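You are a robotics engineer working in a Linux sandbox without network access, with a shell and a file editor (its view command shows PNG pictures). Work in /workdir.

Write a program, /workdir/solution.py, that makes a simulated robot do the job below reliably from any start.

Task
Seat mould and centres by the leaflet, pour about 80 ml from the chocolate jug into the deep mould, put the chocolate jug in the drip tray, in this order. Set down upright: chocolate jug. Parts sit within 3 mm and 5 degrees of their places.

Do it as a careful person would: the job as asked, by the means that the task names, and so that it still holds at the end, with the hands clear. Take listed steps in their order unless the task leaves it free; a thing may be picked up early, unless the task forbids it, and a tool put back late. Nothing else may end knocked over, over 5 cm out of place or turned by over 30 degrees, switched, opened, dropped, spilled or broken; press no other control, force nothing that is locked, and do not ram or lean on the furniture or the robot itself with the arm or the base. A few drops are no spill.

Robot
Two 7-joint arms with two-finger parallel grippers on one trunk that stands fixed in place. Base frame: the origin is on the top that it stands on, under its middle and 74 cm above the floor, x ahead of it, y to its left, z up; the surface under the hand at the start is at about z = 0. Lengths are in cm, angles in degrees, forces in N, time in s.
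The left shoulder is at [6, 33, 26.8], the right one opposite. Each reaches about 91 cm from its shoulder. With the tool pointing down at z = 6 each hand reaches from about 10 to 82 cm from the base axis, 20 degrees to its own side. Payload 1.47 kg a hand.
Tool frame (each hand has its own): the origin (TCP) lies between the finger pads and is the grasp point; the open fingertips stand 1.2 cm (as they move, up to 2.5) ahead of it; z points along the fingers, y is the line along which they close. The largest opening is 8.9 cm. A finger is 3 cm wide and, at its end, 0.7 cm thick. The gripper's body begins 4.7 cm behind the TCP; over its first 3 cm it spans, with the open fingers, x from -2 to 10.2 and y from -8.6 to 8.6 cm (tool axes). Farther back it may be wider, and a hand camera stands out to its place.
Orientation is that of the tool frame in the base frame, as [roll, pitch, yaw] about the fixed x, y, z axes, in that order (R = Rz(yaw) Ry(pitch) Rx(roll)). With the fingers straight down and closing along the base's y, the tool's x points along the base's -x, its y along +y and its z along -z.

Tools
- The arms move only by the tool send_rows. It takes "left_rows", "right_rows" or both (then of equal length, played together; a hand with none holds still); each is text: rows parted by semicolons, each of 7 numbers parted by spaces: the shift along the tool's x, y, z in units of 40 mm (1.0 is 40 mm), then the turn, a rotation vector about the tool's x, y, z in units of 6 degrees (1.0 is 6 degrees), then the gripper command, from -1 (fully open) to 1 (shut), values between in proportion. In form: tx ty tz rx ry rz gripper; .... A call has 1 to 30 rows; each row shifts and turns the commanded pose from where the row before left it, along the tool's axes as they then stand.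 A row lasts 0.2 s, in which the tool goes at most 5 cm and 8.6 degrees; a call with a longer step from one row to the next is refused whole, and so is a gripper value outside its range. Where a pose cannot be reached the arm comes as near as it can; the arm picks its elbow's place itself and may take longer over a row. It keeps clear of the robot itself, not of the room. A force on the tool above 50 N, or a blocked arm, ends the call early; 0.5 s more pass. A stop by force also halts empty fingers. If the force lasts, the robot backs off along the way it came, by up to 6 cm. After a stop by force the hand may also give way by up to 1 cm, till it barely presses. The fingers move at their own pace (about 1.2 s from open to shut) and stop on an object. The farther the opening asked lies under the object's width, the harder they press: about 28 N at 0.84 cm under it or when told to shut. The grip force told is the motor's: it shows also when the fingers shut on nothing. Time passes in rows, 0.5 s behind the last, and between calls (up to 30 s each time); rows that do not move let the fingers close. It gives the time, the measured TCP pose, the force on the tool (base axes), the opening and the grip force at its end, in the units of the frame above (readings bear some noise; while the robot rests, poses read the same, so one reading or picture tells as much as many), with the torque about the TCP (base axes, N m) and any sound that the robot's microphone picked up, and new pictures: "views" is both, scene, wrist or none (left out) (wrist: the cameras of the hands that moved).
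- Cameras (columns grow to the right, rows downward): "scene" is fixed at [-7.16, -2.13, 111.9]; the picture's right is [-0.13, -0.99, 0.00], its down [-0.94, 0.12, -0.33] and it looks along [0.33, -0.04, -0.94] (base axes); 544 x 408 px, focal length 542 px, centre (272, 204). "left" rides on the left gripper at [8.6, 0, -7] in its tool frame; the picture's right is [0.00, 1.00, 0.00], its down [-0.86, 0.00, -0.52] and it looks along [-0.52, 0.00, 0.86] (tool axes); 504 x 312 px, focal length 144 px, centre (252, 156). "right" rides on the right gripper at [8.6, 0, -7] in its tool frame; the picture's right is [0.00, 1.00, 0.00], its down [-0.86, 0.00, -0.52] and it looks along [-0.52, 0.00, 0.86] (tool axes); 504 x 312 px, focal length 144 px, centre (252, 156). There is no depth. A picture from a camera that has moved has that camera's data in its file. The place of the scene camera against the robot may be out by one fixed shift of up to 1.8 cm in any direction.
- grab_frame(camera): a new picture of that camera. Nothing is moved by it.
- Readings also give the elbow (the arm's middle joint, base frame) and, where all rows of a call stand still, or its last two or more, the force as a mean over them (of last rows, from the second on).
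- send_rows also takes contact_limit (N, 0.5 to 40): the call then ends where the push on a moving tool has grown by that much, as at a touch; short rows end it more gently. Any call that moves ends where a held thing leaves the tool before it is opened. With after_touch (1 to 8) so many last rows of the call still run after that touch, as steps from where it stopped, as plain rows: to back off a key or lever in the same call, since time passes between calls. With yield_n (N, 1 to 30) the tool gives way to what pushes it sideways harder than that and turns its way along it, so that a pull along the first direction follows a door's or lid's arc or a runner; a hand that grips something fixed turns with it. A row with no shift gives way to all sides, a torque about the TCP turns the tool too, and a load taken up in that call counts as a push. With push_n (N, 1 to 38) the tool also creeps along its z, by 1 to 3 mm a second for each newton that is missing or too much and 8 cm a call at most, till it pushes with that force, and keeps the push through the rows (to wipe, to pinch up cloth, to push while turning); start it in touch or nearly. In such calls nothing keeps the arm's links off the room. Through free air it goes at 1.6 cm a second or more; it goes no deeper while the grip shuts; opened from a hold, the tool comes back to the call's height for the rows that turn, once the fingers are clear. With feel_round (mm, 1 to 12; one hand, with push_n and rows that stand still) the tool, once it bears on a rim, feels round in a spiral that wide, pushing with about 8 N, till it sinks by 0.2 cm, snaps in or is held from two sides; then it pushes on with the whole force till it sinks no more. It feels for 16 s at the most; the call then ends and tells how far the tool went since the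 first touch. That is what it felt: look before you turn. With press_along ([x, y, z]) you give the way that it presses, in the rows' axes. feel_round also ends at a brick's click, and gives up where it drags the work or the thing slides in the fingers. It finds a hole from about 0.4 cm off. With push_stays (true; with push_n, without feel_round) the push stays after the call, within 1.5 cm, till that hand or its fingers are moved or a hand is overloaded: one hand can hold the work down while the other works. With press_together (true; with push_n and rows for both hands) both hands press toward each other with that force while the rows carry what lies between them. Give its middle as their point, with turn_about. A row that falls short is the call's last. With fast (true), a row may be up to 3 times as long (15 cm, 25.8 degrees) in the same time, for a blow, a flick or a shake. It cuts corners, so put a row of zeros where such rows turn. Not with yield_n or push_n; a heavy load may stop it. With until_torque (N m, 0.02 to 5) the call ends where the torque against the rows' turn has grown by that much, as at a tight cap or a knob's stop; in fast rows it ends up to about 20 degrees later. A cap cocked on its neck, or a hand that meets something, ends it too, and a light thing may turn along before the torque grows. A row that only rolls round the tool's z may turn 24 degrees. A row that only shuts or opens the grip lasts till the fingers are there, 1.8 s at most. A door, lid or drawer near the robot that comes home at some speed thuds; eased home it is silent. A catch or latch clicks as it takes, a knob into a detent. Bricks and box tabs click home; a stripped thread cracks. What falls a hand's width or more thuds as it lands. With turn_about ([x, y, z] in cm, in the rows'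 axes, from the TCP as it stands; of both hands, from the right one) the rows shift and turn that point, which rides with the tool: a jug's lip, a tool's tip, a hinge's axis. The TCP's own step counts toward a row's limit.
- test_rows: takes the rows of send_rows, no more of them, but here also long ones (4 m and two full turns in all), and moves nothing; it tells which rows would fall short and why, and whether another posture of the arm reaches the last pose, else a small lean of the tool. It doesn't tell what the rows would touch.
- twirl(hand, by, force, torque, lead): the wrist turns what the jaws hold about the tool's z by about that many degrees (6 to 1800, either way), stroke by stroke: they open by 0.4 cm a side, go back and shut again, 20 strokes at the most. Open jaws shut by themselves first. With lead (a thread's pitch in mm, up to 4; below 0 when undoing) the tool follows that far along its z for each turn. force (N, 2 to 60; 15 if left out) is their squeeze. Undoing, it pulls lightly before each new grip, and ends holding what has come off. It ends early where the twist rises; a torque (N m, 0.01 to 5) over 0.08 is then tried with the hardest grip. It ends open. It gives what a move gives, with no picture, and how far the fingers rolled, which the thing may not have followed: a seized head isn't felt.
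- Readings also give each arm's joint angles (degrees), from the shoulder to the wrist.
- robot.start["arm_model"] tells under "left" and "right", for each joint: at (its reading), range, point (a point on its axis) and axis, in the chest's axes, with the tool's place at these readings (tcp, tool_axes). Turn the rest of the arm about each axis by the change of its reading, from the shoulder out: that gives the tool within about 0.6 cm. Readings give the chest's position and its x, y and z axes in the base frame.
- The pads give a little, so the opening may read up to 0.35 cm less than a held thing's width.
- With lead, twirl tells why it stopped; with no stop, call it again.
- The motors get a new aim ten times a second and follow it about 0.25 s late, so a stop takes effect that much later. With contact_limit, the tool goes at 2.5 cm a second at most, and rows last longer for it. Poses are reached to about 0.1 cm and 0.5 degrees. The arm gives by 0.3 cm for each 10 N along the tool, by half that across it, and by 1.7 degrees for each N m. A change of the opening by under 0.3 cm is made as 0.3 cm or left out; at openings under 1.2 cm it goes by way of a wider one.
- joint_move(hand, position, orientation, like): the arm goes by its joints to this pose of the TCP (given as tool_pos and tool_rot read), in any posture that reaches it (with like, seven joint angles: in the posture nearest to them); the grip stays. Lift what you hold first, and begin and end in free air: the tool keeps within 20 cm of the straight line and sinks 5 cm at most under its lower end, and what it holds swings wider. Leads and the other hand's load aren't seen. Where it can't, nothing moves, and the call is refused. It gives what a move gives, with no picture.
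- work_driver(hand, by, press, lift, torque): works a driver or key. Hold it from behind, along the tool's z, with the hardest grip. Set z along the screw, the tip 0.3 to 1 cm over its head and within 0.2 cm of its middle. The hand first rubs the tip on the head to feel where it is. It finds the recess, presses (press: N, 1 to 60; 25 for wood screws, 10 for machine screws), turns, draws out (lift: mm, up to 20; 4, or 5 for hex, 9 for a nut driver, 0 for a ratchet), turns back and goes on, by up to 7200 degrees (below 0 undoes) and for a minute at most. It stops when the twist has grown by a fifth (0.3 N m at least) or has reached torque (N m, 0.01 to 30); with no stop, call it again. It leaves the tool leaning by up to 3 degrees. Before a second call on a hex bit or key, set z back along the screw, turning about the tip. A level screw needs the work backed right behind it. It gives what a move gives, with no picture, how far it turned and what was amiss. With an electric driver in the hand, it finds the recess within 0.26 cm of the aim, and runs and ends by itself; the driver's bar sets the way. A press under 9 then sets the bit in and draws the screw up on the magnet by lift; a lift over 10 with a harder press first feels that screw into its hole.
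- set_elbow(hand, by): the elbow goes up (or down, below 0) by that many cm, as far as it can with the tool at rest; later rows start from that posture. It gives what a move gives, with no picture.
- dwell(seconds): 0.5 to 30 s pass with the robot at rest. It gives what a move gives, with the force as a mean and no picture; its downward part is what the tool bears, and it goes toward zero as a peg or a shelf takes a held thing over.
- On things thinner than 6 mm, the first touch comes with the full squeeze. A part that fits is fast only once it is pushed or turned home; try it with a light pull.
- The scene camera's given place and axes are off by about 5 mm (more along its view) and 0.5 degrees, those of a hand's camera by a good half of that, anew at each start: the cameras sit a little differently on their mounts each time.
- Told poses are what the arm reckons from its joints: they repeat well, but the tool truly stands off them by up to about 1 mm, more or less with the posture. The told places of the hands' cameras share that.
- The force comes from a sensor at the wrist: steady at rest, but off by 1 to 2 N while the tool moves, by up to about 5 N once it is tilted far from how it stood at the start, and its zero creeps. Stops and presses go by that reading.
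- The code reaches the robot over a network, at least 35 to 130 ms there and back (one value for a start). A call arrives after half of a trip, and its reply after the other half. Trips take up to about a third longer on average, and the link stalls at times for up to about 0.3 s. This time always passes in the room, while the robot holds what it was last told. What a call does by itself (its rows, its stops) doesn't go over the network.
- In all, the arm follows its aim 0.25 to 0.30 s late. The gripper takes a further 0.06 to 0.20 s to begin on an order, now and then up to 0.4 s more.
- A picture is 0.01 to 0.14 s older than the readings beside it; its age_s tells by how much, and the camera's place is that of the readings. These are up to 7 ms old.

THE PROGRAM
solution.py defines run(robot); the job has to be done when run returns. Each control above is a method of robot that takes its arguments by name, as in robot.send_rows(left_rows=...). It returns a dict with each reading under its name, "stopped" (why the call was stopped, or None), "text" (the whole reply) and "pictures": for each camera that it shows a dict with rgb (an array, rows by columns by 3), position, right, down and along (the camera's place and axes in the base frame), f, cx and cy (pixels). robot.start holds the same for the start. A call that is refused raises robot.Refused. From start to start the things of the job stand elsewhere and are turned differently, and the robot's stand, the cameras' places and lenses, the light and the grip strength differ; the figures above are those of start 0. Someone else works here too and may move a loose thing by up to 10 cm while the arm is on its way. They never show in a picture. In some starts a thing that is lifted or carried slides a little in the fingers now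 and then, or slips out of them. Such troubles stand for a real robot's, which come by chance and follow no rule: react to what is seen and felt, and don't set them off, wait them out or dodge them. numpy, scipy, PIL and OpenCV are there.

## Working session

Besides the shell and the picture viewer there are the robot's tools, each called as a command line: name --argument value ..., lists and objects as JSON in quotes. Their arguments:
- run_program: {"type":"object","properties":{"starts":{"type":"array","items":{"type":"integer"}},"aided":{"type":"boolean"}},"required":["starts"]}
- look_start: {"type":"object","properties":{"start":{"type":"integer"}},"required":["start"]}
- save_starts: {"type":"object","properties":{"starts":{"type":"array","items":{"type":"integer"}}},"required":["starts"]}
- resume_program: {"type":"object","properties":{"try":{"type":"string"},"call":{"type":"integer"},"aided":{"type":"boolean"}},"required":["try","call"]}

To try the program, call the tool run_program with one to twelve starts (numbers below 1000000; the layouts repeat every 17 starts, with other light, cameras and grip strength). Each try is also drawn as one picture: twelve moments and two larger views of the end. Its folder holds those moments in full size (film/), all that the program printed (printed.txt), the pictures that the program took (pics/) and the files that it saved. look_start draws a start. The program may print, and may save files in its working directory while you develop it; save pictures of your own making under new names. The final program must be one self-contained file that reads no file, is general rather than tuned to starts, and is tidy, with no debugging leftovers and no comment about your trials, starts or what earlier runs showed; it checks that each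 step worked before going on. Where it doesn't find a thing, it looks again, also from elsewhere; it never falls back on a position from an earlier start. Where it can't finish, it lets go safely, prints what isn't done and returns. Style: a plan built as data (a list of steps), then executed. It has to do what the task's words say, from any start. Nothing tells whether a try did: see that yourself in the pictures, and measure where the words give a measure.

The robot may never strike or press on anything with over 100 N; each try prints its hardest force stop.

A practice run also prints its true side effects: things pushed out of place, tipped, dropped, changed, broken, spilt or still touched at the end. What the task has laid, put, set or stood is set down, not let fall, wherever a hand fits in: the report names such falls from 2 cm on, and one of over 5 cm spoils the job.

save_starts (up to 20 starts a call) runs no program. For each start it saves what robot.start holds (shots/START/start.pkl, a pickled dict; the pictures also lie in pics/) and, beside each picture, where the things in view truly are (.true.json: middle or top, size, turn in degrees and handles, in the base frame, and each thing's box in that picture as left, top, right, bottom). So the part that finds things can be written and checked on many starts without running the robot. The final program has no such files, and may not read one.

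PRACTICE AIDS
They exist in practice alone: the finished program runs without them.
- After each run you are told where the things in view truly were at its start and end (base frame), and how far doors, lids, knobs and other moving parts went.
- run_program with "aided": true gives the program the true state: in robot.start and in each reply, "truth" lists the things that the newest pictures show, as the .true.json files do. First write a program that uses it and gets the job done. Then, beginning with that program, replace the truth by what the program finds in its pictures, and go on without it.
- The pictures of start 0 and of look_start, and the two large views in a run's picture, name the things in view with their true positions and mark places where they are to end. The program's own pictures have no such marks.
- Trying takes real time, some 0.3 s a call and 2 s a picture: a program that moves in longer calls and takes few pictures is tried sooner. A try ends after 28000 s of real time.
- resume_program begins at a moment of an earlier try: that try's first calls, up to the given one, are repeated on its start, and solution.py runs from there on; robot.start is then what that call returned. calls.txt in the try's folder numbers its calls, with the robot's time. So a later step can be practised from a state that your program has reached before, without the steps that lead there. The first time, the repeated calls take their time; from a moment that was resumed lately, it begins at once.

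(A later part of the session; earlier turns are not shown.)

```bash
cd /workdir && cat src/40_arms.py
```

```text
# ---------------------------------------------------------------- the arms

TRAVEL_ROOM, WIDE_BERTH = 1.0, 3.5  # the least gap round a moving hand, and the gap that an empty one tries to keep
LINK_ROOM = 0.8
SHOULDER_BULGE, PARKED_RADIUS = 8.7, 6.4
HOVER = 4.0
SHOULDER_UP = -np.eye(7)[1]
MOST_EFFORT, MOST_USES = 3.0, 4
STEADY, GENTLE, SLOW, CREEP = (2.0, 6.0), (1.0, 4.0), (0.45, 1.2), (0.18, 1.0)  # cm and degrees a row


def as_path(poses):
    """Poses as the lines (x, y, z, heading, pitch) of an array."""
    path = np.array([[*pose.pos, pose.heading, pose.pitch] for pose in poses])
    path[:, 3] = np.unwrap(path[:, 3], period=360)
    return path


def paced(path, pace):
    """The poses along a path in equal steps of at most pace = (cm, degrees), without its start."""
    steps = np.diff(path, axis=0)
    marks = np.cumsum([0, *np.maximum(length(steps[:, :3]) / pace[0], length(steps[:, 3:]) / pace[1]) + 1e-6])
    stops = np.linspace(0, marks[-1], int(marks[-1]) + 2)[1:]
    lines = np.stack([np.interp(stops, marks, column) for column in path.T], 1)
    return [Pose(line[:3], *line[3:]) for line in lines]


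def frames_of(poses):
    return [pose.frame for pose in poses]


def detours(start, goal):
    """Lists of poses by which to go from one pose to another: directly, then up, across and down."""
    yield [start, goal]
    top = max(start.pos[2], goal.pos[2])
    for height in [top] + [height for height in (10, 15, 23, 37) if height > top + 1]:
        raised = [replace(pose, pos=at_height(pose.pos, height)) for pose in (start, goal) if height > pose.pos[2] + 0.5]
        if raised:
            yield [start, *raised, goal]


class Arm:
    """One arm with its hand and camera."""

    def __init__(self, rig, hand):
        self.rig, self.hand = rig, hand
        self.model = Kinematics(rig.robot.start, hand)
        self.camera = Camera()
        self.asked = FULL_OPENING
        self.held, self.hold, self.origin = None, None, None
        self.home = Pose(self.model.shoulder * Y + (48, 0, 37), 0.0, 10.0)
        postures = self.model.postures(self.home.frame)
        self.home_posture = postures[self.model.strain(postures).argmin()]
        links = self.model.links(self.home_posture[None])[0]
        housing = self.model.shoulder - SHOULDER_BULGE * self.model.side * Y
        self.parked = np.vstack([links, np.linspace(housing, links[0], 7)[:-1], (housing + self.model.shoulder) / 2,
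                                 self.home.frame.out(grid([0], [-5, 5], [-3, -10]))])

    # What the arm knows

    def reading(self, name):
        return self.rig.readings[f"{self.hand}_{name}"]

    @property
    def frame(self):
        rot = Rotation.from_euler("xyz", self.reading("tool_rot"), degrees=True).as_matrix()
        return Frame(np.array(self.reading("tool_pos")), rot)

    @property
    def pose(self):
        return Pose.of(self.frame)

    @property
    def posture(self):
        return np.array(self.reading("joint angles"))

    def azimuth(self, point):
        return bearing(point - self.model.shoulder)

    def twist(self, pose):
        return wrap(pose.heading - self.azimuth(pose.pos))

    def unhandiness(self, point):
        return abs(apart(point, self.model.shoulder) - 45) / 25 + 0.4 * (self is not self.rig.active)

    # What it could do

    def gaps(self, points, touching=()):
        """How far points are from everything but the load and what may be touched, with the other arm at its home."""
        between = length(points[..., None, :] - self.rig.other(self).parked).min(-1) - PARKED_RADIUS
        return np.minimum(self.rig.gaps(points, (self.held, *touching)), between)

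    def rooms(self, frames, opening=None, touching=()):
        """The gap round the hand at each frame: as it is, with what it holds, or else empty at that opening."""
        spheres = hand_spheres(self.asked if opening is None else opening)
        if self.held and opening is None:
            load = self.hold.out(np.concatenate([part.skin(0.8) for part in self.held.parts]))
            spheres = np.concatenate([spheres, np.pad(load, ((0, 0), (0, 1)))])
        points = np.array([frame.out(spheres[:, :3]) for frame in frames])
        return (self.gaps(points, touching) - spheres[:, 3]).min(1)

    def room(self, frames, opening=None, touching=()):
        return self.rooms(frames, opening, touching).min()

    @property
    def berth(self):
        return TRAVEL_ROOM if self.held else WIDE_BERTH

    def clears(self, frames, berth):
        """Whether a way keeps a gap round the hand, as far as its ends allow."""
        rooms, places = self.rooms(frames), np.array([frame.pos for frame in frames])
        allowed = [rooms[end] - 0.1 + 0.2 * length(places - places[end]) for end in (0, -1)]
        return all(rooms >= np.min(allowed, 0).clip(max=berth))

    def link_room(self, postures):
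        """The least gap round the arm in each of some postures."""
        return self.gaps(self.model.links(postures)).min(-1) - LINK_RADIUS

    def links_clear(self, postures):
        """Whether the arm keeps its distance through some postures, as far as the first allows."""
        rooms = self.link_room(postures)
        return rooms.min() > min(LINK_ROOM, rooms[0] - 0.1)

    def easiest(self, pose, near=None):
        """The easiest posture for a pose that keeps the arm clear, and its effort: infinite if there is none."""
        postures = self.model.postures(pose.frame)
        efforts = self.model.strain(postures)
        postures, efforts = postures[efforts < MOST_EFFORT], efforts[efforts < MOST_EFFORT]
        if not len(postures):
            return None, np.inf
        room = self.link_room(postures)
        efforts = np.where(room > LINK_ROOM + 0.3, efforts + ramp(room, 4.0, LINK_ROOM), np.inf)
        best = (efforts + (0 if near is None else (abs(postures - near).max(1) / 200) ** 2)).argmin()
        return postures[best], efforts[best]

    def effort(self, *poses):
        """How awkward the worst of some poses is for this arm."""
        worst = 0.0
        for pose in poses:
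            worst = max(worst, self.easiest(pose)[1]) if worst < np.inf else worst
        return worst

    def toil(self, pose, opening, touching=(), least=0.03):
        """How awkward and how tight it is to come down on a pose with the empty hand; infinite if it cannot be done."""
        room = self.room(frames_of([pose.raised(by) for by in (0, 1.5, HOVER)]), opening, touching)
        return self.effort(pose, pose.raised(HOVER)) + 1.5 * ramp(room, 0.9, 0) if room > least else np.inf

    def can_follow(self, poses, posture):
        """Whether rows from a posture through some poses keep the joints off their ends and the arm off everything."""
        postures = np.vstack([posture, self.model.track(posture, frames_of(poses))])
        return (self.model.slack(postures[1:]).min() > 4 and abs(np.diff(postures, axis=0)).max() < 30
                and self.model.strain(postures[1:]).max() < MOST_EFFORT + 2 and self.links_clear(postures))

    def posture_for(self, pose, then=(), near=None):
        """An easy posture for a pose from which rows can go on through some more; None if there is none."""
        poses = [pose, *paced(as_path([pose, *then]), STEADY)]
        for back in (poses[:1], poses[::-1]):
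            posture, effort = self.easiest(back[0], near)
            if effort < np.inf:
                posture = self.model.track(posture, frames_of(back))[-1]
                if self.can_follow(poses, posture):
                    return posture
        return None

    def can_swing(self, a, b, widest, berth):
        """Whether, between two postures, the arm and the hand keep clear and a jug stays level."""
        postures = np.linspace(a, b, int(abs(a - b).max() / 2) + 3)
        frames = self.model.tools(postures)
        if self.held and self.held.name == "jug" and max((frame @ self.hold).tilt for frame in frames) > 20:
            return False
        return (self.stray(a, b) < widest and self.model.slack(b).min() > 4 and self.links_clear(postures)
                and self.clears(frames, berth))

    def stray(self, a, b):
        """How far the tool leaves its straight way between two postures; sinking under it counts fourfold."""
        places = self.model.chain(np.linspace(a, b, 21))[0][:, 7]
        return max(length(places - np.linspace(places[0], places[-1], 21)).max(),
                   4 * (places[[0, -1], 2].min() - places[:, 2].min()))

    # Moving in rows

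    def rows(self, poses):
        frames = [self.frame] + frames_of(poses)
        steps = [a.inverse() @ b for a, b in zip(frames, frames[1:])]
        return [[*step.pos / 4, *Rotation.from_matrix(step.rot).as_rotvec(degrees=True) / 6] for step in steps]

    def send(self, rows, **options):
        grip = 1 - 2 * self.asked / FULL_OPENING
        text = "; ".join(" ".join(f"{value:.5f}" for value in (*row, grip)) for row in rows)
        return self.rig.call("send_rows", **{f"{self.hand}_rows": text}, **options)["stopped"]

    def play(self, poses, **options):
        """Goes through poses, one a row, and returns why it stopped early, if it did."""
        for first in range(0, len(poses), 29):
            stopped = self.send(self.rows(poses[first:first + 29]) + [[0] * 6], **options)
            if stopped:
                return stopped
        return None

    def confirm(self, goal, stopped):
        if stopped or length(self.frame.pos - goal.pos) > 1.0:
            raise Setback(f"the {self.hand} arm did not get through: {stopped or 'it fell short'}")

    def follow(self, path, pace):
        poses = paced(path, pace)
        self.confirm(poses[-1], self.play(poses))

    def line(self, goal, pace=STEADY):
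        self.follow(as_path([self.pose, goal]), pace)

    def rise(self, by, pace=STEADY):
        self.line(self.pose.raised(by), pace)

    def feel(self, goal, limit, creep=1.8):
        """Goes down to a pose, the last stretch very slowly, until it meets that force; returns whether it did."""
        start = self.pose
        brink = goal.raised(np.clip(start.pos[2] - goal.pos[2], 0, creep))
        poses = paced(as_path([start, brink]), SLOW) + paced(as_path([brink, goal]), CREEP)
        return bool(self.play(poses, contact_limit=limit))

    def settle(self, goal):
        """Makes up for what the arm has missed a pose by."""
        for _ in range(3):
            if apart(self.frame.pos, goal.pos) > 0.04:
                self.line(goal, CREEP)

    def sweep(self, start, goal, bulge=0.0):
        """A path between two poses that bulges to its left by so much, with the hand turning evenly on the arm."""
        shares = np.linspace(0, 1, 25)[:, None]
        left = unit(np.cross(Z, goal.pos - start.pos))
        points = start.pos + shares * (goal.pos - start.pos) + bulge * np.sin(np.pi * shares) * left
        heading = np.unwrap([self.azimuth(point) for point in points], period=360)
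        heading += np.linspace(self.twist(start), self.twist(goal), 25)
        return np.column_stack([points, heading, np.linspace(start.pitch, goal.pitch, 25)])

    def row_way(self, goal, then=(), ceiling=np.inf):
        """The legs of the lowest clear way in rows to a pose, from which they can go on; None if there is none."""
        start = self.pose
        bulges = [bulge for bulge in (0, 5, -5, 10, -10, 16, -16, 24, -24) if abs(bulge) <= apart(start.pos, goal.pos)]
        ways = [stops for stops in detours(start, goal) if max(stop.pos[2] for stop in stops) < ceiling]
        onward = paced(as_path([goal, *then]), STEADY)
        for stops, bulge, late in itertools.product(ways, bulges, range(1 + (abs(goal.pitch - start.pitch) > 30))):
            if late:
                arrival = next(i for i, stop in enumerate(stops) if i and apart(stop.pos, goal.pos) < 0.01)
                stops = [*stops[:arrival], replace(stops[arrival], pitch=start.pitch), *stops[arrival:]]
            legs = [self.sweep(a, b, bulge) for a, b in zip(stops, stops[1:])]
            poses = paced(np.concatenate(legs), (1.2, 5.0))
            if self.clears(frames_of([start, *poses]), self.berth) and self.can_follow(poses + onward, self.posture):
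                return legs
        return None

    # Moving by the joints

    def swing(self, posture):
        """Goes into a posture; a wide swing is made in halves."""
        if self.stray(self.posture, posture) > 16:
            self.swing((self.posture + posture) / 2)
            return self.swing(posture)
        goal = self.model.tools(posture[None])[0]
        orientation = Rotation.from_matrix(goal.rot).as_euler("xyz", degrees=True)
        reply = self.rig.call("joint_move", hand=self.hand, position=goal.pos.tolist(),
                              orientation=orientation.tolist(), like=posture.tolist())
        self.confirm(goal, reply["stopped"])

    def routes(self, goal, then):
        """Lists of postures by which the arm might swing to a pose, the lowest and shortest first."""
        start = self.pose
        *halfway, heading, pitch = self.sweep(start, goal)[12]
        ways = list(detours(start, goal))
        ways += [[start, Pose(at_height(halfway, z), heading, pitch), goal] for z in (15, 25, 37)]
        ways += [[*out, *back[1:]] for out in detours(start, self.home) for back in detours(self.home, goal)]
        for stops in ways:
            postures = [self.posture]
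            for stop in stops[1:]:
                postures.append(self.posture_for(stop, then if stop is goal else (), postures[-1]))
                if postures[-1] is None:
                    break
            else:
                yield postures
                if len(postures) == 2:
                    a, b = postures
                    yield from ([a, a + lift, b + lift, b] for lift in np.outer((15, 30), SHOULDER_UP))

    def joint_way(self, goal, then=()):
        """The postures of a clear way by the joints to a pose, for choice without wide swings; None if there is none."""
        limits = (16, self.berth), (40, self.berth), (40, TRAVEL_ROOM)
        for (widest, berth), routes in zip(limits, itertools.tee(self.routes(goal, then), len(limits))):
            for postures in routes:
                if all(self.can_swing(a, b, widest, berth) for a, b in zip(postures, postures[1:])):
                    return postures[1:]
        return None

    def grow(self, tree, aim, steps):
        """Adds to a tree of ways some short swings toward a posture; returns the way that gets nearest."""
        way = min(tree, key=lambda way: length(way[-1] - aim))
        for _ in range(steps):
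            posture = way[-1] + (aim - way[-1]) * 15 / max(abs(aim - way[-1]).max(), 15)
            if not (length(aim - way[-1]) > 0.1 and self.room(self.model.tools(posture[None])) > TRAVEL_ROOM
                    and self.can_swing(way[-1], posture, 16, TRAVEL_ROOM)):
                break
            way = [*way, posture]
            tree.append(way)
        return way

    def winding_way(self, goal, then=()):
        """The postures of a way out of or into a tight place, searched for at random from both ends; or None."""
        end, random = self.posture_for(goal, then), np.random.default_rng(0)
        if end is None:
            return None
        trees = [[self.posture]], [[end]]
        for first in [0, 1] * 200:
            aim = random.dirichlet([0.5] * 3) @ [self.posture, end, self.home_posture] + random.normal(0, 20, 7)
            one = self.grow(trees[first], aim, 2)
            other = self.grow(trees[1 - first], one[-1], 20)
            if length(one[-1] - other[-1]) <= 0.1:
                return self.shortened((one + other[-2::-1])[::-1 if first else 1])
        return None

    def shortened(self, postures):
        """The postures after the first that a way cannot do without."""
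        skip = next(i for i in range(len(postures) - 1, 0, -1)
                    if i == 1 or self.can_swing(postures[0], postures[i], 16, self.berth))
        return [postures[skip], *(self.shortened(postures[skip:]) if skip < len(postures) - 1 else ())]

    # Getting somewhere

    def travel(self, goal, then=(), pace=STEADY):
        """Goes to a pose in free air: with a load for choice in rows, which keep it level, else by the joints."""
        means = [(self.joint_way, self.swing), (self.row_way, lambda leg: self.follow(leg, pace))]
        for plan, move in [*means[::-1 if self.held else 1], (self.winding_way, self.swing)]:
            way = plan(goal, then)
            if way:
                with suppress(Blocked):
                    for part in way:
                        move(part)
                    return
        raise Blocked(f"the {self.hand} arm finds no clear way to {np.round(goal.pos)}")

    def go(self, goal, then=(), pace=STEADY):
        self.rig.give_way_to(self)
        self.travel(goal, then, pace)

    def withdraw(self):
        """Rises until the hand and its load are in free air."""
        rooms = self.rooms([self.pose.raised(by).frame for by in range(14)])
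        height = np.argmax(rooms > min(self.berth + 0.2, rooms.max() - 0.05))
        if height:
            self.rise(height, GENTLE)

    def go_home(self):
        if length(self.frame.pos - self.home.pos) > 1:
            self.travel(self.home)

    # The hand and its camera

    def grip(self, opening):
        if opening != self.asked:
            self.asked = opening
            self.send([[0] * 6])

    def squeeze(self):
        """The grip force; a small one is read several times."""
        forces = [self.reading("grasp_force")]
        while np.mean(forces) < 1.0 - 0.2 * len(forces) and len(forces) < 4:
            self.rig.dwell(0.5)
            forces.append(self.reading("grasp_force"))
        return np.mean(forces)

    def is_gripping(self):
        return self.reading("opening") > 1.2 and self.squeeze() > 0.18

    def take(self, thing):
        """Notes that a thing rides with the hand, as it now stands to it."""
        if thing is not self.held:
            self.origin = thing.frame
        self.held, self.hold = thing, self.frame.inverse() @ thing.frame

    def let_go(self, opening):
        self.held = None
        self.grip(opening)

    def look(self):
        picture = self.rig.call("grab_frame", camera=self.hand)["pictures"][self.hand]
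        return View(picture, self.camera, self.frame, self.reading("opening"))


class Rig:
    """The robot, its latest readings and the things round it."""

    def __init__(self, robot):
        self.robot, self.readings = robot, dict(robot.start)
        self.arms = [Arm(self, "left"), Arm(self, "right")]
        self.active, self.chosen, self.last_choice = None, Counter(), None
        self.things = []
        self.fixtures = [Thing("trunk", ORIGIN, TRUNK)]
        self.fixtures += [Thing("arm base", Frame.level(at_height(arm.model.shoulder, 0), 0), ARM_BASE)
                          for arm in self.arms]

    def call(self, control, **arguments):
        try:
            reply = getattr(self.robot, control)(**arguments)
        except self.robot.Refused as refusal:
            raise Blocked(f"{control} was refused: {refusal}") from None
        self.readings.update(reply)
        for arm in self.arms:
            if arm.held:
                arm.held.frame = arm.frame @ arm.hold
        return reply

    def dwell(self, seconds):
        self.call("dwell", seconds=seconds)

    def gaps(self, points, touching=()):
        """How far points are from the table, the fixtures and all things but those that may be touched."""
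        gaps = np.full(points.shape[:-1], np.inf) if TABLE in touching else points[..., 2]
        low, high = points.reshape(-1, 3).min(0), points.reshape(-1, 3).max(0)
        for thing in self.things + self.fixtures:
            near = length(thing.frame.pos - np.clip(thing.frame.pos, low, high)) < thing.radius + 10
            if near and thing not in touching:
                gaps = np.minimum(gaps, thing.distance(points))
        return gaps

    def other(self, arm):
        return self.arms[arm is self.arms[0]]

    def give_way_to(self, arm):
        """Sends the other arm home before this one works."""
        self.other(arm).go_home()
        self.active = arm

    def observe(self, point, distance, heading=None, pitch=10.0, arms=None):
        """Looks at a point from about that distance, heading and pitch; at pitch 10 straight from above."""
        options = []
        for arm, farther, turned, tipped in itertools.product(arms or self.arms, (0, 6, 14), range(-180, 180, 20),
                                                              (0, -15, 15, 30)):
            facing = turned + (arm.azimuth(point) if heading is None else heading)
            pose = pose_with(CAMERA_PLACE + (distance + farther) * SIGHT_LINE, point, facing, pitch + tipped)
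            cost = farther / 3 + abs(tipped) / 10 + abs(turned) / (150 if heading is None else 40)
            options.append((cost + arm.unhandiness(point), arm, pose))
        feasible = ((arm, pose) for _, arm, pose in sorted(options, key=lambda option: option[0])
                    if arm.room([pose.frame]) > TRAVEL_ROOM + 0.5 and arm.effort(pose) < 1.6)
        for arm, pose in itertools.islice(feasible, 6):
            with suppress(Blocked):
                arm.go(pose)
                return arm.look()
        raise Blocked(f"no hand can look at {np.round(point)}")

    def choose(self, options):
        """The cheapest of some (cost, arm, pose, ...); one that was chosen before counts as dearer each time."""
        def key(option):
            _, arm, pose = option[:3]
            return arm.hand, *np.round([*pose.pos / 2, pose.heading % 360 / 30, pose.pitch / 10])

        options = [option for option in options if option[0] < np.inf and self.chosen[key(option)] < MOST_USES]
        if not options:
            return None
        best = min(options, key=lambda option: option[0] + 0.6 * self.chosen[key(option)])
        self.last_choice = key(best)
        self.chosen[self.last_choice] += 1
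        return best[1:]

    def rule_out_last_choice(self):
        self.chosen[self.last_choice] = MOST_USES
```

```bash
cd /workdir && cat src/50_bench.py src/55_handling.py src/90_plan.py
```

```text
# ---------------------------------------------------------------- what is on the table

OVERLOOKS = ((48, 33, 0, 10), (46, 12, -15, -12), (62, 14, -10, 30))  # x, y, heading and pitch of the left hand
LEAST_SUPPORT = {"carrier": 0.7, "board": 0.6, "tray": 0.55, "mould": 0.5, "jug": 0.5}
SEATED = Frame.level(CARRIER.high * Z, 0)  # the mould, in the carrier's axes


def seat(cavity):
    """Where the middle of a centre belongs, in the mould's axes."""
    pocket = CAVITIES[cavity]
    return np.array([pocket.x, pocket.y, pocket.low - CENTRE.low])


class Bench(Rig):
    """The robot with all that it has found and done."""

    def __init__(self, robot):
        super().__init__(robot)
        self.table, self.recipe, self.views = None, [], []
        self.seated, self.mould_in_doubt = {}, False
        self.first_fill = None

    def __getitem__(self, name):
        return next(thing for thing in self.things if thing.name == name)

    @property
    def centres(self):
        return [thing for thing in self.things if thing.name in LOOKS]

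    def screens(self, thing):
        """The things that may hide part of a thing."""
        return [other for other in self.things if other is not thing and other.name in ("mould", "jug", *LOOKS)
                and other.distance(thing.frame.pos) < thing.radius + 5]

    def floor(self, points):
        """The height of what a centre would stand on."""
        heights = np.zeros(points.shape[:-1])
        for name, part in (("board", BOARD), ("carrier", CARRIER), ("mould", replace(MOULD, high=CAVITY.high))):
            frame = self[name].frame
            heights = np.where(flat_distance([part], frame.into(points)) < 0, frame.pos[2] + part.high, heights)
        in_cavity = flat_distance(CAVITIES.values(), self["mould"].frame.into(points)) < 0
        return heights - in_cavity * (CAVITY.high - CAVITY.low)

    def free_places(self, near, clearance, but=None):
        """Places on the bare table with so much room round them, the nearest first."""
        points = grid(range(12, 80, 3), range(-60, 61, 3), [0.0])
        inside = flat_distance(self.table.parts, self.table.frame.into(points)) < -clearance - 2
        points = points[inside & (self.gaps(points + 0.5 * Z, (TABLE, but)) > clearance)]
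        return points[length(points - at_height(near, 0)).argsort()]

    # Looking for things

    def overview(self):
        views = []
        for arm in self.arms:
            for x, y, heading, pitch in OVERLOOKS:
                side = arm.model.side
                with suppress(Blocked):
                    arm.go(Pose(np.array([x, side * y, arm.home.pos[2]]), side * heading, pitch))
                    views.append(arm.look())
        return views

    def lookouts(self, distance, near):
        """Views of one part of the table after another."""
        points = grid(range(14, 100, 22), range(-55, 56, 22), [0.0])
        points = points[self.table.distance(points) < 1]
        for point in points[length(points - near).argsort()]:
            with suppress(Blocked):
                yield self.observe(point, distance)

    def find(self, name, views):
        """Where on the table a thing is; while some views do not show it, more are taken from elsewhere."""
        views, lookouts = list(views), self.lookouts(42, self.table.frame.pos)
        while True:
            chart = Chart(views[-8:])
            frame = spot(name, chart, self.table.distance(chart.points) < 0.01)
            if frame:
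                return frame
            views.append(next(lookouts, None))
            if views[-1] is None:
                raise Setback(f"the {name} is nowhere to be seen")

    def measure(self, thing, views, ways=LEVEL, reaches=(6, 3, 2)):
        """Corrects a thing's frame from some views and returns whether they bear it out."""
        squashed = thing.name == "mould" and any(arm.held is thing for arm in self.arms)
        shape = SHAPES["held mould" if squashed else thing.name]
        found = best_of(fit(shape, thing.frame, views, ways, some, self.screens(thing)) for some in (reaches, (3, 2)))
        if found.support < LEAST_SUPPORT[thing.name] or found.count < 30:
            return False
        thing.frame = found.frame
        return True

    def check_place(self, name, view, ways=LEVEL, leeway=0.6, reaches=(6, 3, 2)):
        """Measures a thing again, which has to be about where it was."""
        thing = self[name]
        before = thing.frame
        if not self.measure(thing, [view], ways, reaches) or apart(thing.frame.pos, before.pos) > leeway:
            thing.frame = before
            raise Setback(f"the {name} is not where it was")

    def locate(self, name, distance=22.0):
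        """Looks at a thing from above, wherever it has got to, measures it and returns the view."""
        thing = self[name]
        for farther in (0, 0, 12, None, 0):
            if farther is None:
                self.move(thing, self.find(name, self.overview()))
                continue
            aim = at_height(thing.frame.pos, SIGNS[name].height)
            view = self.observe(aim, distance + farther)
            frame = spot(name, Chart.around([view], aim, 28, 0.4))
            if frame:
                self.move(thing, frame)
                ways = FREE if name == "mould" else LEVEL
                if apart(frame.pos, aim) < 4 and self.measure(thing, [view], ways, (8, 5, 3, 2)):
                    if name == "jug":
                        self.orient_jug(view)
                    return view
        raise Setback(f"the {name} cannot be made out")

    def orient_jug(self, view):
        """Measures the jug anew, on the table or in the tray, with its spout wherever that fits best."""
        jug = self["jug"]
        place = at_height(jug.frame.pos, TRAY_FLOOR * (self["tray"].distance(jug.frame.pos) < 0.5))
        place = fit(SHAPES["jug"], Frame.level(place, jug.frame.yaw), [view], SHIFTS[:2], (4, 2)).frame.pos
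        jug.frame = best_of(fit(SHAPES["jug"], Frame.level(place, yaw), [view], LEVEL, (3, 2))
                            for yaw in range(0, 360, 12)).frame

    @staticmethod
    def move(thing, frame):
        """Notes a rough new place; all but the jug look the same when turned half round."""
        yaw = thing.frame.yaw + wrap(frame.yaw - thing.frame.yaw, 360 if thing.name == "jug" else 180)
        thing.frame = Frame.level(at_height(frame.pos, thing.frame.pos[2]), yaw)

    # Keeping count of the centres

    def notice_centres(self, chart):
        """Adds the centres that a chart newly shows, forgets loose ones that it lacks, and returns its blobs."""
        allowed = self.table.distance(chart.points) < 0.01
        for thing in self.things + self.fixtures:
            if thing.name not in (*LOOKS, "board", "carrier", "tray", "mould"):
                allowed &= thing.distance(chart.points + 2 * Z) > (3.0 if thing.name == "jug" else 0.6)
        blobs = list(chart.centres(allowed))
        unseen = chart.points[np.isnan(chart.layer(green, 2.0))]
        for centre in self.centres:
            place = at_height(centre.frame.pos, 0)
            in_view = (length(place - chart.points.mean((0, 1))) < 0.3 * chart.step * len(chart.points)
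                       and length(unseen - place).min(initial=9) > 1.5)
            there = any(kind == centre.name and apart(blob, place) < 2.0 for kind, blob in blobs)
            if in_view and not there and centre not in self.seated.values():
                self.things.remove(centre)
        for kind, blob in blobs:
            if all(apart(blob, centre.frame.pos) > 2.2 + 0.6 * (kind == centre.name) for centre in self.centres):
                self.things.append(Thing(kind, Frame.level(at_height(blob, self.floor(blob) + 1), 0), (CENTRE,)))
        return blobs

    def loose_centre(self, kind):
        """The unseated centre of a kind that is nearest to the mould; if none is known, the table is searched."""
        mould = self["mould"].frame.pos
        lookouts = self.lookouts(26, mould)
        while True:
            loose = [centre for centre in self.centres if centre.name == kind and centre not in self.seated.values()]
            if loose:
                return min(loose, key=lambda centre: apart(centre.frame.pos, mould))
            view = next(lookouts, None)
            if view is None:
                raise Setback(f"no {kind} centre is left to be seen")
            self.notice_centres(Chart.around([view], view.frame.pos, 20, 0.3))

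    def refit(self, centre, views):
        """Fits a centre again at the height and in the attitude that it is thought to have."""
        shape = SHAPES["standing centre" if centre.frame.tilt < 3 else "centre"]
        return fit(shape, centre.frame, views, sliding(centre.frame), (4, 2.5, 2), self.screens(centre))

    def study(self, centre):
        """Finds out exactly where and how a centre stands or lies, and returns the views that show it."""
        blobs = []
        with suppress(Blocked):
            view = self.observe(centre.frame.pos, 17)
            blobs = [blob for kind, blob in self.notice_centres(Chart.around([view], centre.frame.pos, 14, 0.25))
                     if kind == centre.name and apart(blob, centre.frame.pos) < 2.0]
        if not blobs:
            self.things = [thing for thing in self.things if thing is not centre]
            raise Setback(f"the {centre.name} centre is not to be seen where it was")
        blob = min(blobs, key=lambda blob: apart(blob, centre.frame.pos))
        centre.frame = Frame.level(at_height(blob, self.floor(blob) + 1), 0)
        standing = self.refit(centre, [view])
        reach = 0.9 if self["mould"].distance(blob) < 2 else 2.0
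        floors = self.floor(standing.frame.pos + reach * toward(np.arange(0, 360, 30)))
        lying = best_of(fit(SHAPES["centre"], frame, [view], ROLLING, (3, 2)) for frame in lying_at(centre.frame.pos))
        if standing.support > max(0.7, lying.support + 0.1) and np.ptp(floors) < 0.1:
            centre.frame = standing.frame
            return [view]

        views = [view]
        for turned in (0, 90):
            along = bearing(lying.frame.rot[:, 2]) + turned
            heading = self.active.azimuth(blob) + wrap(along - self.active.azimuth(blob), 180)
            with suppress(Blocked):
                views.append(self.observe(centre.frame.pos, 16, heading, 45))
        best = best_of(fit(SHAPES["centre"], frame, views, ROUND, (4, 3, 2, 2), self.screens(centre))
                       for frame in (standing.frame, *lying_at(lying.frame.pos)))
        if best.support < 0.55:
            raise Setback(f"the {centre.name} centre cannot be made out")
        place, axis = best.frame.pos, best.frame.rot[:, 2] * np.sign(best.frame.rot[2, 2])
        lean, rest = np.degrees(np.arccos(axis[2])), self.floor(place) + 1
        if abs(place[2] - rest) < 0.4 and lean < 10:
            centre.frame = Frame.level(at_height(place, rest), 0)
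            centre.frame = self.refit(centre, views).frame
        elif abs(place[2] - rest) < 0.4 and lean > 78:
            centre.frame = leaning(at_height(place, rest), bearing(axis), 90)
        else:
            centre.frame = leaning(place, bearing(axis), lean)
        return views


def leaning(place, heading, lean):
    return Frame(place, turn(Z, heading) @ turn(Y, lean))


def lying_at(place):
    return [leaning(place, heading, 90) for heading in range(0, 180, 30)]


def survey(bench):
    """Finds the table, a wall by it and everything on it."""
    views = [arm.look() for arm in bench.arms]
    for arm in bench.arms:
        arm.go_home()
    views += bench.overview()
    chart = Chart(views)
    bench.table = chart.table()
    bench.fixtures = [thing for thing in bench.fixtures if thing.name != "wall"] + list(chart.walls(bench.table))
    bench.things = []
    for name in SIGNS:
        bench.things.append(Thing(name, bench.find(name, views), PARTS[name]))
    bench["leaflet"].frame @= SHEET_LEAN
    mould = bench["mould"]
    bench.things.append(Thing("rest", mould.frame, (MOULD_REST,)))
    mould.frame @= Frame.level(MOULD_REST.high * Z, 0)
    bench.notice_centres(Chart(views, step=0.4))
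    bench.views = views


def calibrate_camera(bench, arm):
    """Learns how a camera sits on its hand by looking at the carrier from three sides."""
    carrier = bench["carrier"]
    views = [bench.observe(carrier.frame.pos, distance, arm.azimuth(carrier.frame.pos) + twist, pitch, [arm])
             for twist, distance, pitch in ((-90, 25, 10), (0, 21, 25), (90, 25, 10))]
    bench.move(carrier, bench.find("carrier", views))
    found = calibrate(SHAPES["carrier"], carrier.frame, views)
    if found.support < 0.85:
        arm.camera.error = np.zeros(6)
        raise Setback("the carrier's outline is not clear")
    carrier.frame = found.frame
    bench.views += views


def study_leaflet(bench):
    sheet, views = bench["leaflet"].frame, []
    bench.measure(bench["board"], bench.views)
    for aim, distance, turned in (((6, 17, 0), 30, 0), ((8, 21, 0), 24, 20), ((0, 10, 0), 26, -20)):
        views.append(bench.observe(sheet.out(aim), distance, sheet.yaw + 90 + turned, 55))
        for some in (views[-1:], views):
            with suppress(Setback):
                bench.recipe = read_leaflet(some, sheet)
                return
    bench["leaflet"].frame = bench.find("leaflet", bench.overview()) @ SHEET_LEAN
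    raise Setback("the leaflet cannot be read")
# ---------------------------------------------------------------- handling any thing

CARRYING_HEIGHT = 4.2  # of a load's underside: just clear of the centres
OPENINGS = {"mould": 5.6, "jug": FULL_OPENING, **dict.fromkeys(LOOKS, 3.4)}


def underside(thing, frame):
    return min(frame.out(part.skin(0.4))[:, 2].min() for part in thing.parts)


def holding_at(frame, hold):
    """The pose in which a hand with some hold has its load at a frame."""
    return Pose.of(frame @ hold.inverse())


def aloft(arm, pose):
    """The pose straight above another in which the load is at carrying height."""
    return pose.raised(max(CARRYING_HEIGHT - underside(arm.held, pose.frame @ arm.hold), 1.5))


def check_grip(arm):
    if not arm.is_gripping():
        raise Setback(f"the {arm.held.name} is not in the {arm.hand} hand")


def lift(arm):
    arm.line(aloft(arm, arm.pose), GENTLE)
    check_grip(arm)


def bring(arm, pose):
    """Takes the load to carrying height above a pose."""
    arm.go(aloft(arm, pose), [pose], STEADY if arm.held.name in LOOKS else GENTLE)
    check_grip(arm)


def lower(arm, pose, force=4.0, leeway=0.8):
    """Lowers the load until it is borne, which has to be at about that pose."""
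    light = arm.held.name in LOOKS
    touched = arm.feel(pose.raised(-0.03 if light else -0.6), force)
    if arm.frame.pos[2] > pose.pos[2] + leeway or not (touched or light):
        raise Setback(f"the {arm.held.name} did not come to rest where it should")


def set_down(arm, pose):
    bring(arm, pose)
    lower(arm, pose)
    arm.let_go(OPENINGS[arm.held.name])
    arm.withdraw()


def put_back(arm):
    set_down(arm, holding_at(arm.origin, arm.hold))


def resting_poses(bench, arm, thing, hold, pitch, clearance, twists):
    """A few poses in which a hand could set a thing down on a handy free place, the nearest first."""
    places = [place for place in bench.free_places(thing.frame.pos, clearance, thing)
              if 32 < apart(place, arm.model.shoulder) < 62]
    poses = (pose_with(hold.pos, place, arm.azimuth(place) + twist, pitch)
             for place, twist in itertools.product(places[:90:3], twists))
    poses = (pose.raised(-underside(thing, pose.frame @ hold)) for pose in poses)
    opening = OPENINGS[thing.name]
    return list(itertools.islice((pose for pose in poses if arm.room([pose.frame], opening, (thing, TABLE)) > TRAVEL_ROOM
                                  and arm.toil(pose, opening, (thing,)) < 2.8), 16))


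def handiest(arm, poses):
    """The first of some poses to which the load can be carried without going high."""
    low = (pose for ceiling in (11, 16) for pose in poses if arm.row_way(aloft(arm, pose), [pose], ceiling))
    return next(low, poses[0])


def recover(bench):
    """After a setback: puts what is still held back where it came from and frees the hands."""
    for arm in bench.arms:
        thing = arm.held
        if thing and arm.is_gripping():
            with suppress(Setback):
                arm.withdraw()
                put_back(arm)
        if arm.held and arm.is_gripping():
            with suppress(Setback):
                arm.feel(arm.pose.raised(-underside(thing, thing.frame) - 0.3), 3.0)
        with suppress(Setback):
            if arm.held:
                arm.let_go(OPENINGS[thing.name])
                rest = bench.floor(thing.frame.pos) + 1 if thing.name in LOOKS else 0.0
                thing.frame = Frame.level(at_height(thing.frame.pos, rest), thing.frame.yaw)
            arm.withdraw()
# ---------------------------------------------------------------- the plan

AMOUNT = 80.0


@dataclass(frozen=True)
class Step:
    text: str
    action: object
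    arguments: tuple = ()
    attempts: int = 4


def clear_hands(bench):
    for arm in bench.arms:
        arm.withdraw()
        arm.go_home()


def preparation(bench):
    return [Step("find the things on the table", survey),
            *(Step(f"check the {arm.hand} camera", calibrate_camera, (arm,)) for arm in bench.arms),
            Step("read the leaflet", study_leaflet)]


def job(bench):
    return [Step("seat the mould on the carrier", seat_mould, attempts=6),
            *(Step(f"seat a {kind} centre in row {cavity[0] + 1}, place {cavity[1] + 1}", seat_centre, (kind, cavity), 8)
              for cavity, kind in bench.recipe),
            Step("check that all centres are seated", check_centres),
            Step(f"pour {AMOUNT:.0f} ml into the mould", pour, (AMOUNT,), 6),
            Step("stand the jug in the drip tray", stand_jug_in_tray, attempts=6)]


def carry_out(bench, step):
    """Tries a step, freeing the hands after each setback, and returns whether it worked."""
    for _ in range(step.attempts):
        try:
            step.action(bench, *step.arguments)
            return True
        except Setback as setback:
            print(f"{step.text}: {setback}")
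            if isinstance(setback, Blocked):
                bench.rule_out_last_choice()
            recover(bench)
    return False


def execute(bench, plan):
    """Carries out steps in their order and returns those that are left undone."""
    return list(itertools.dropwhile(lambda step: carry_out(bench, step), plan))


def run(robot):
    bench = Bench(robot)
    undone = execute(bench, preparation(bench))
    undone = undone + job(bench) if undone else execute(bench, job(bench))
    undone += execute(bench, [Step("take the hands clear", clear_hands)])
    print("Not done: " + "; ".join(step.text for step in undone) if undone else "All done.")
```

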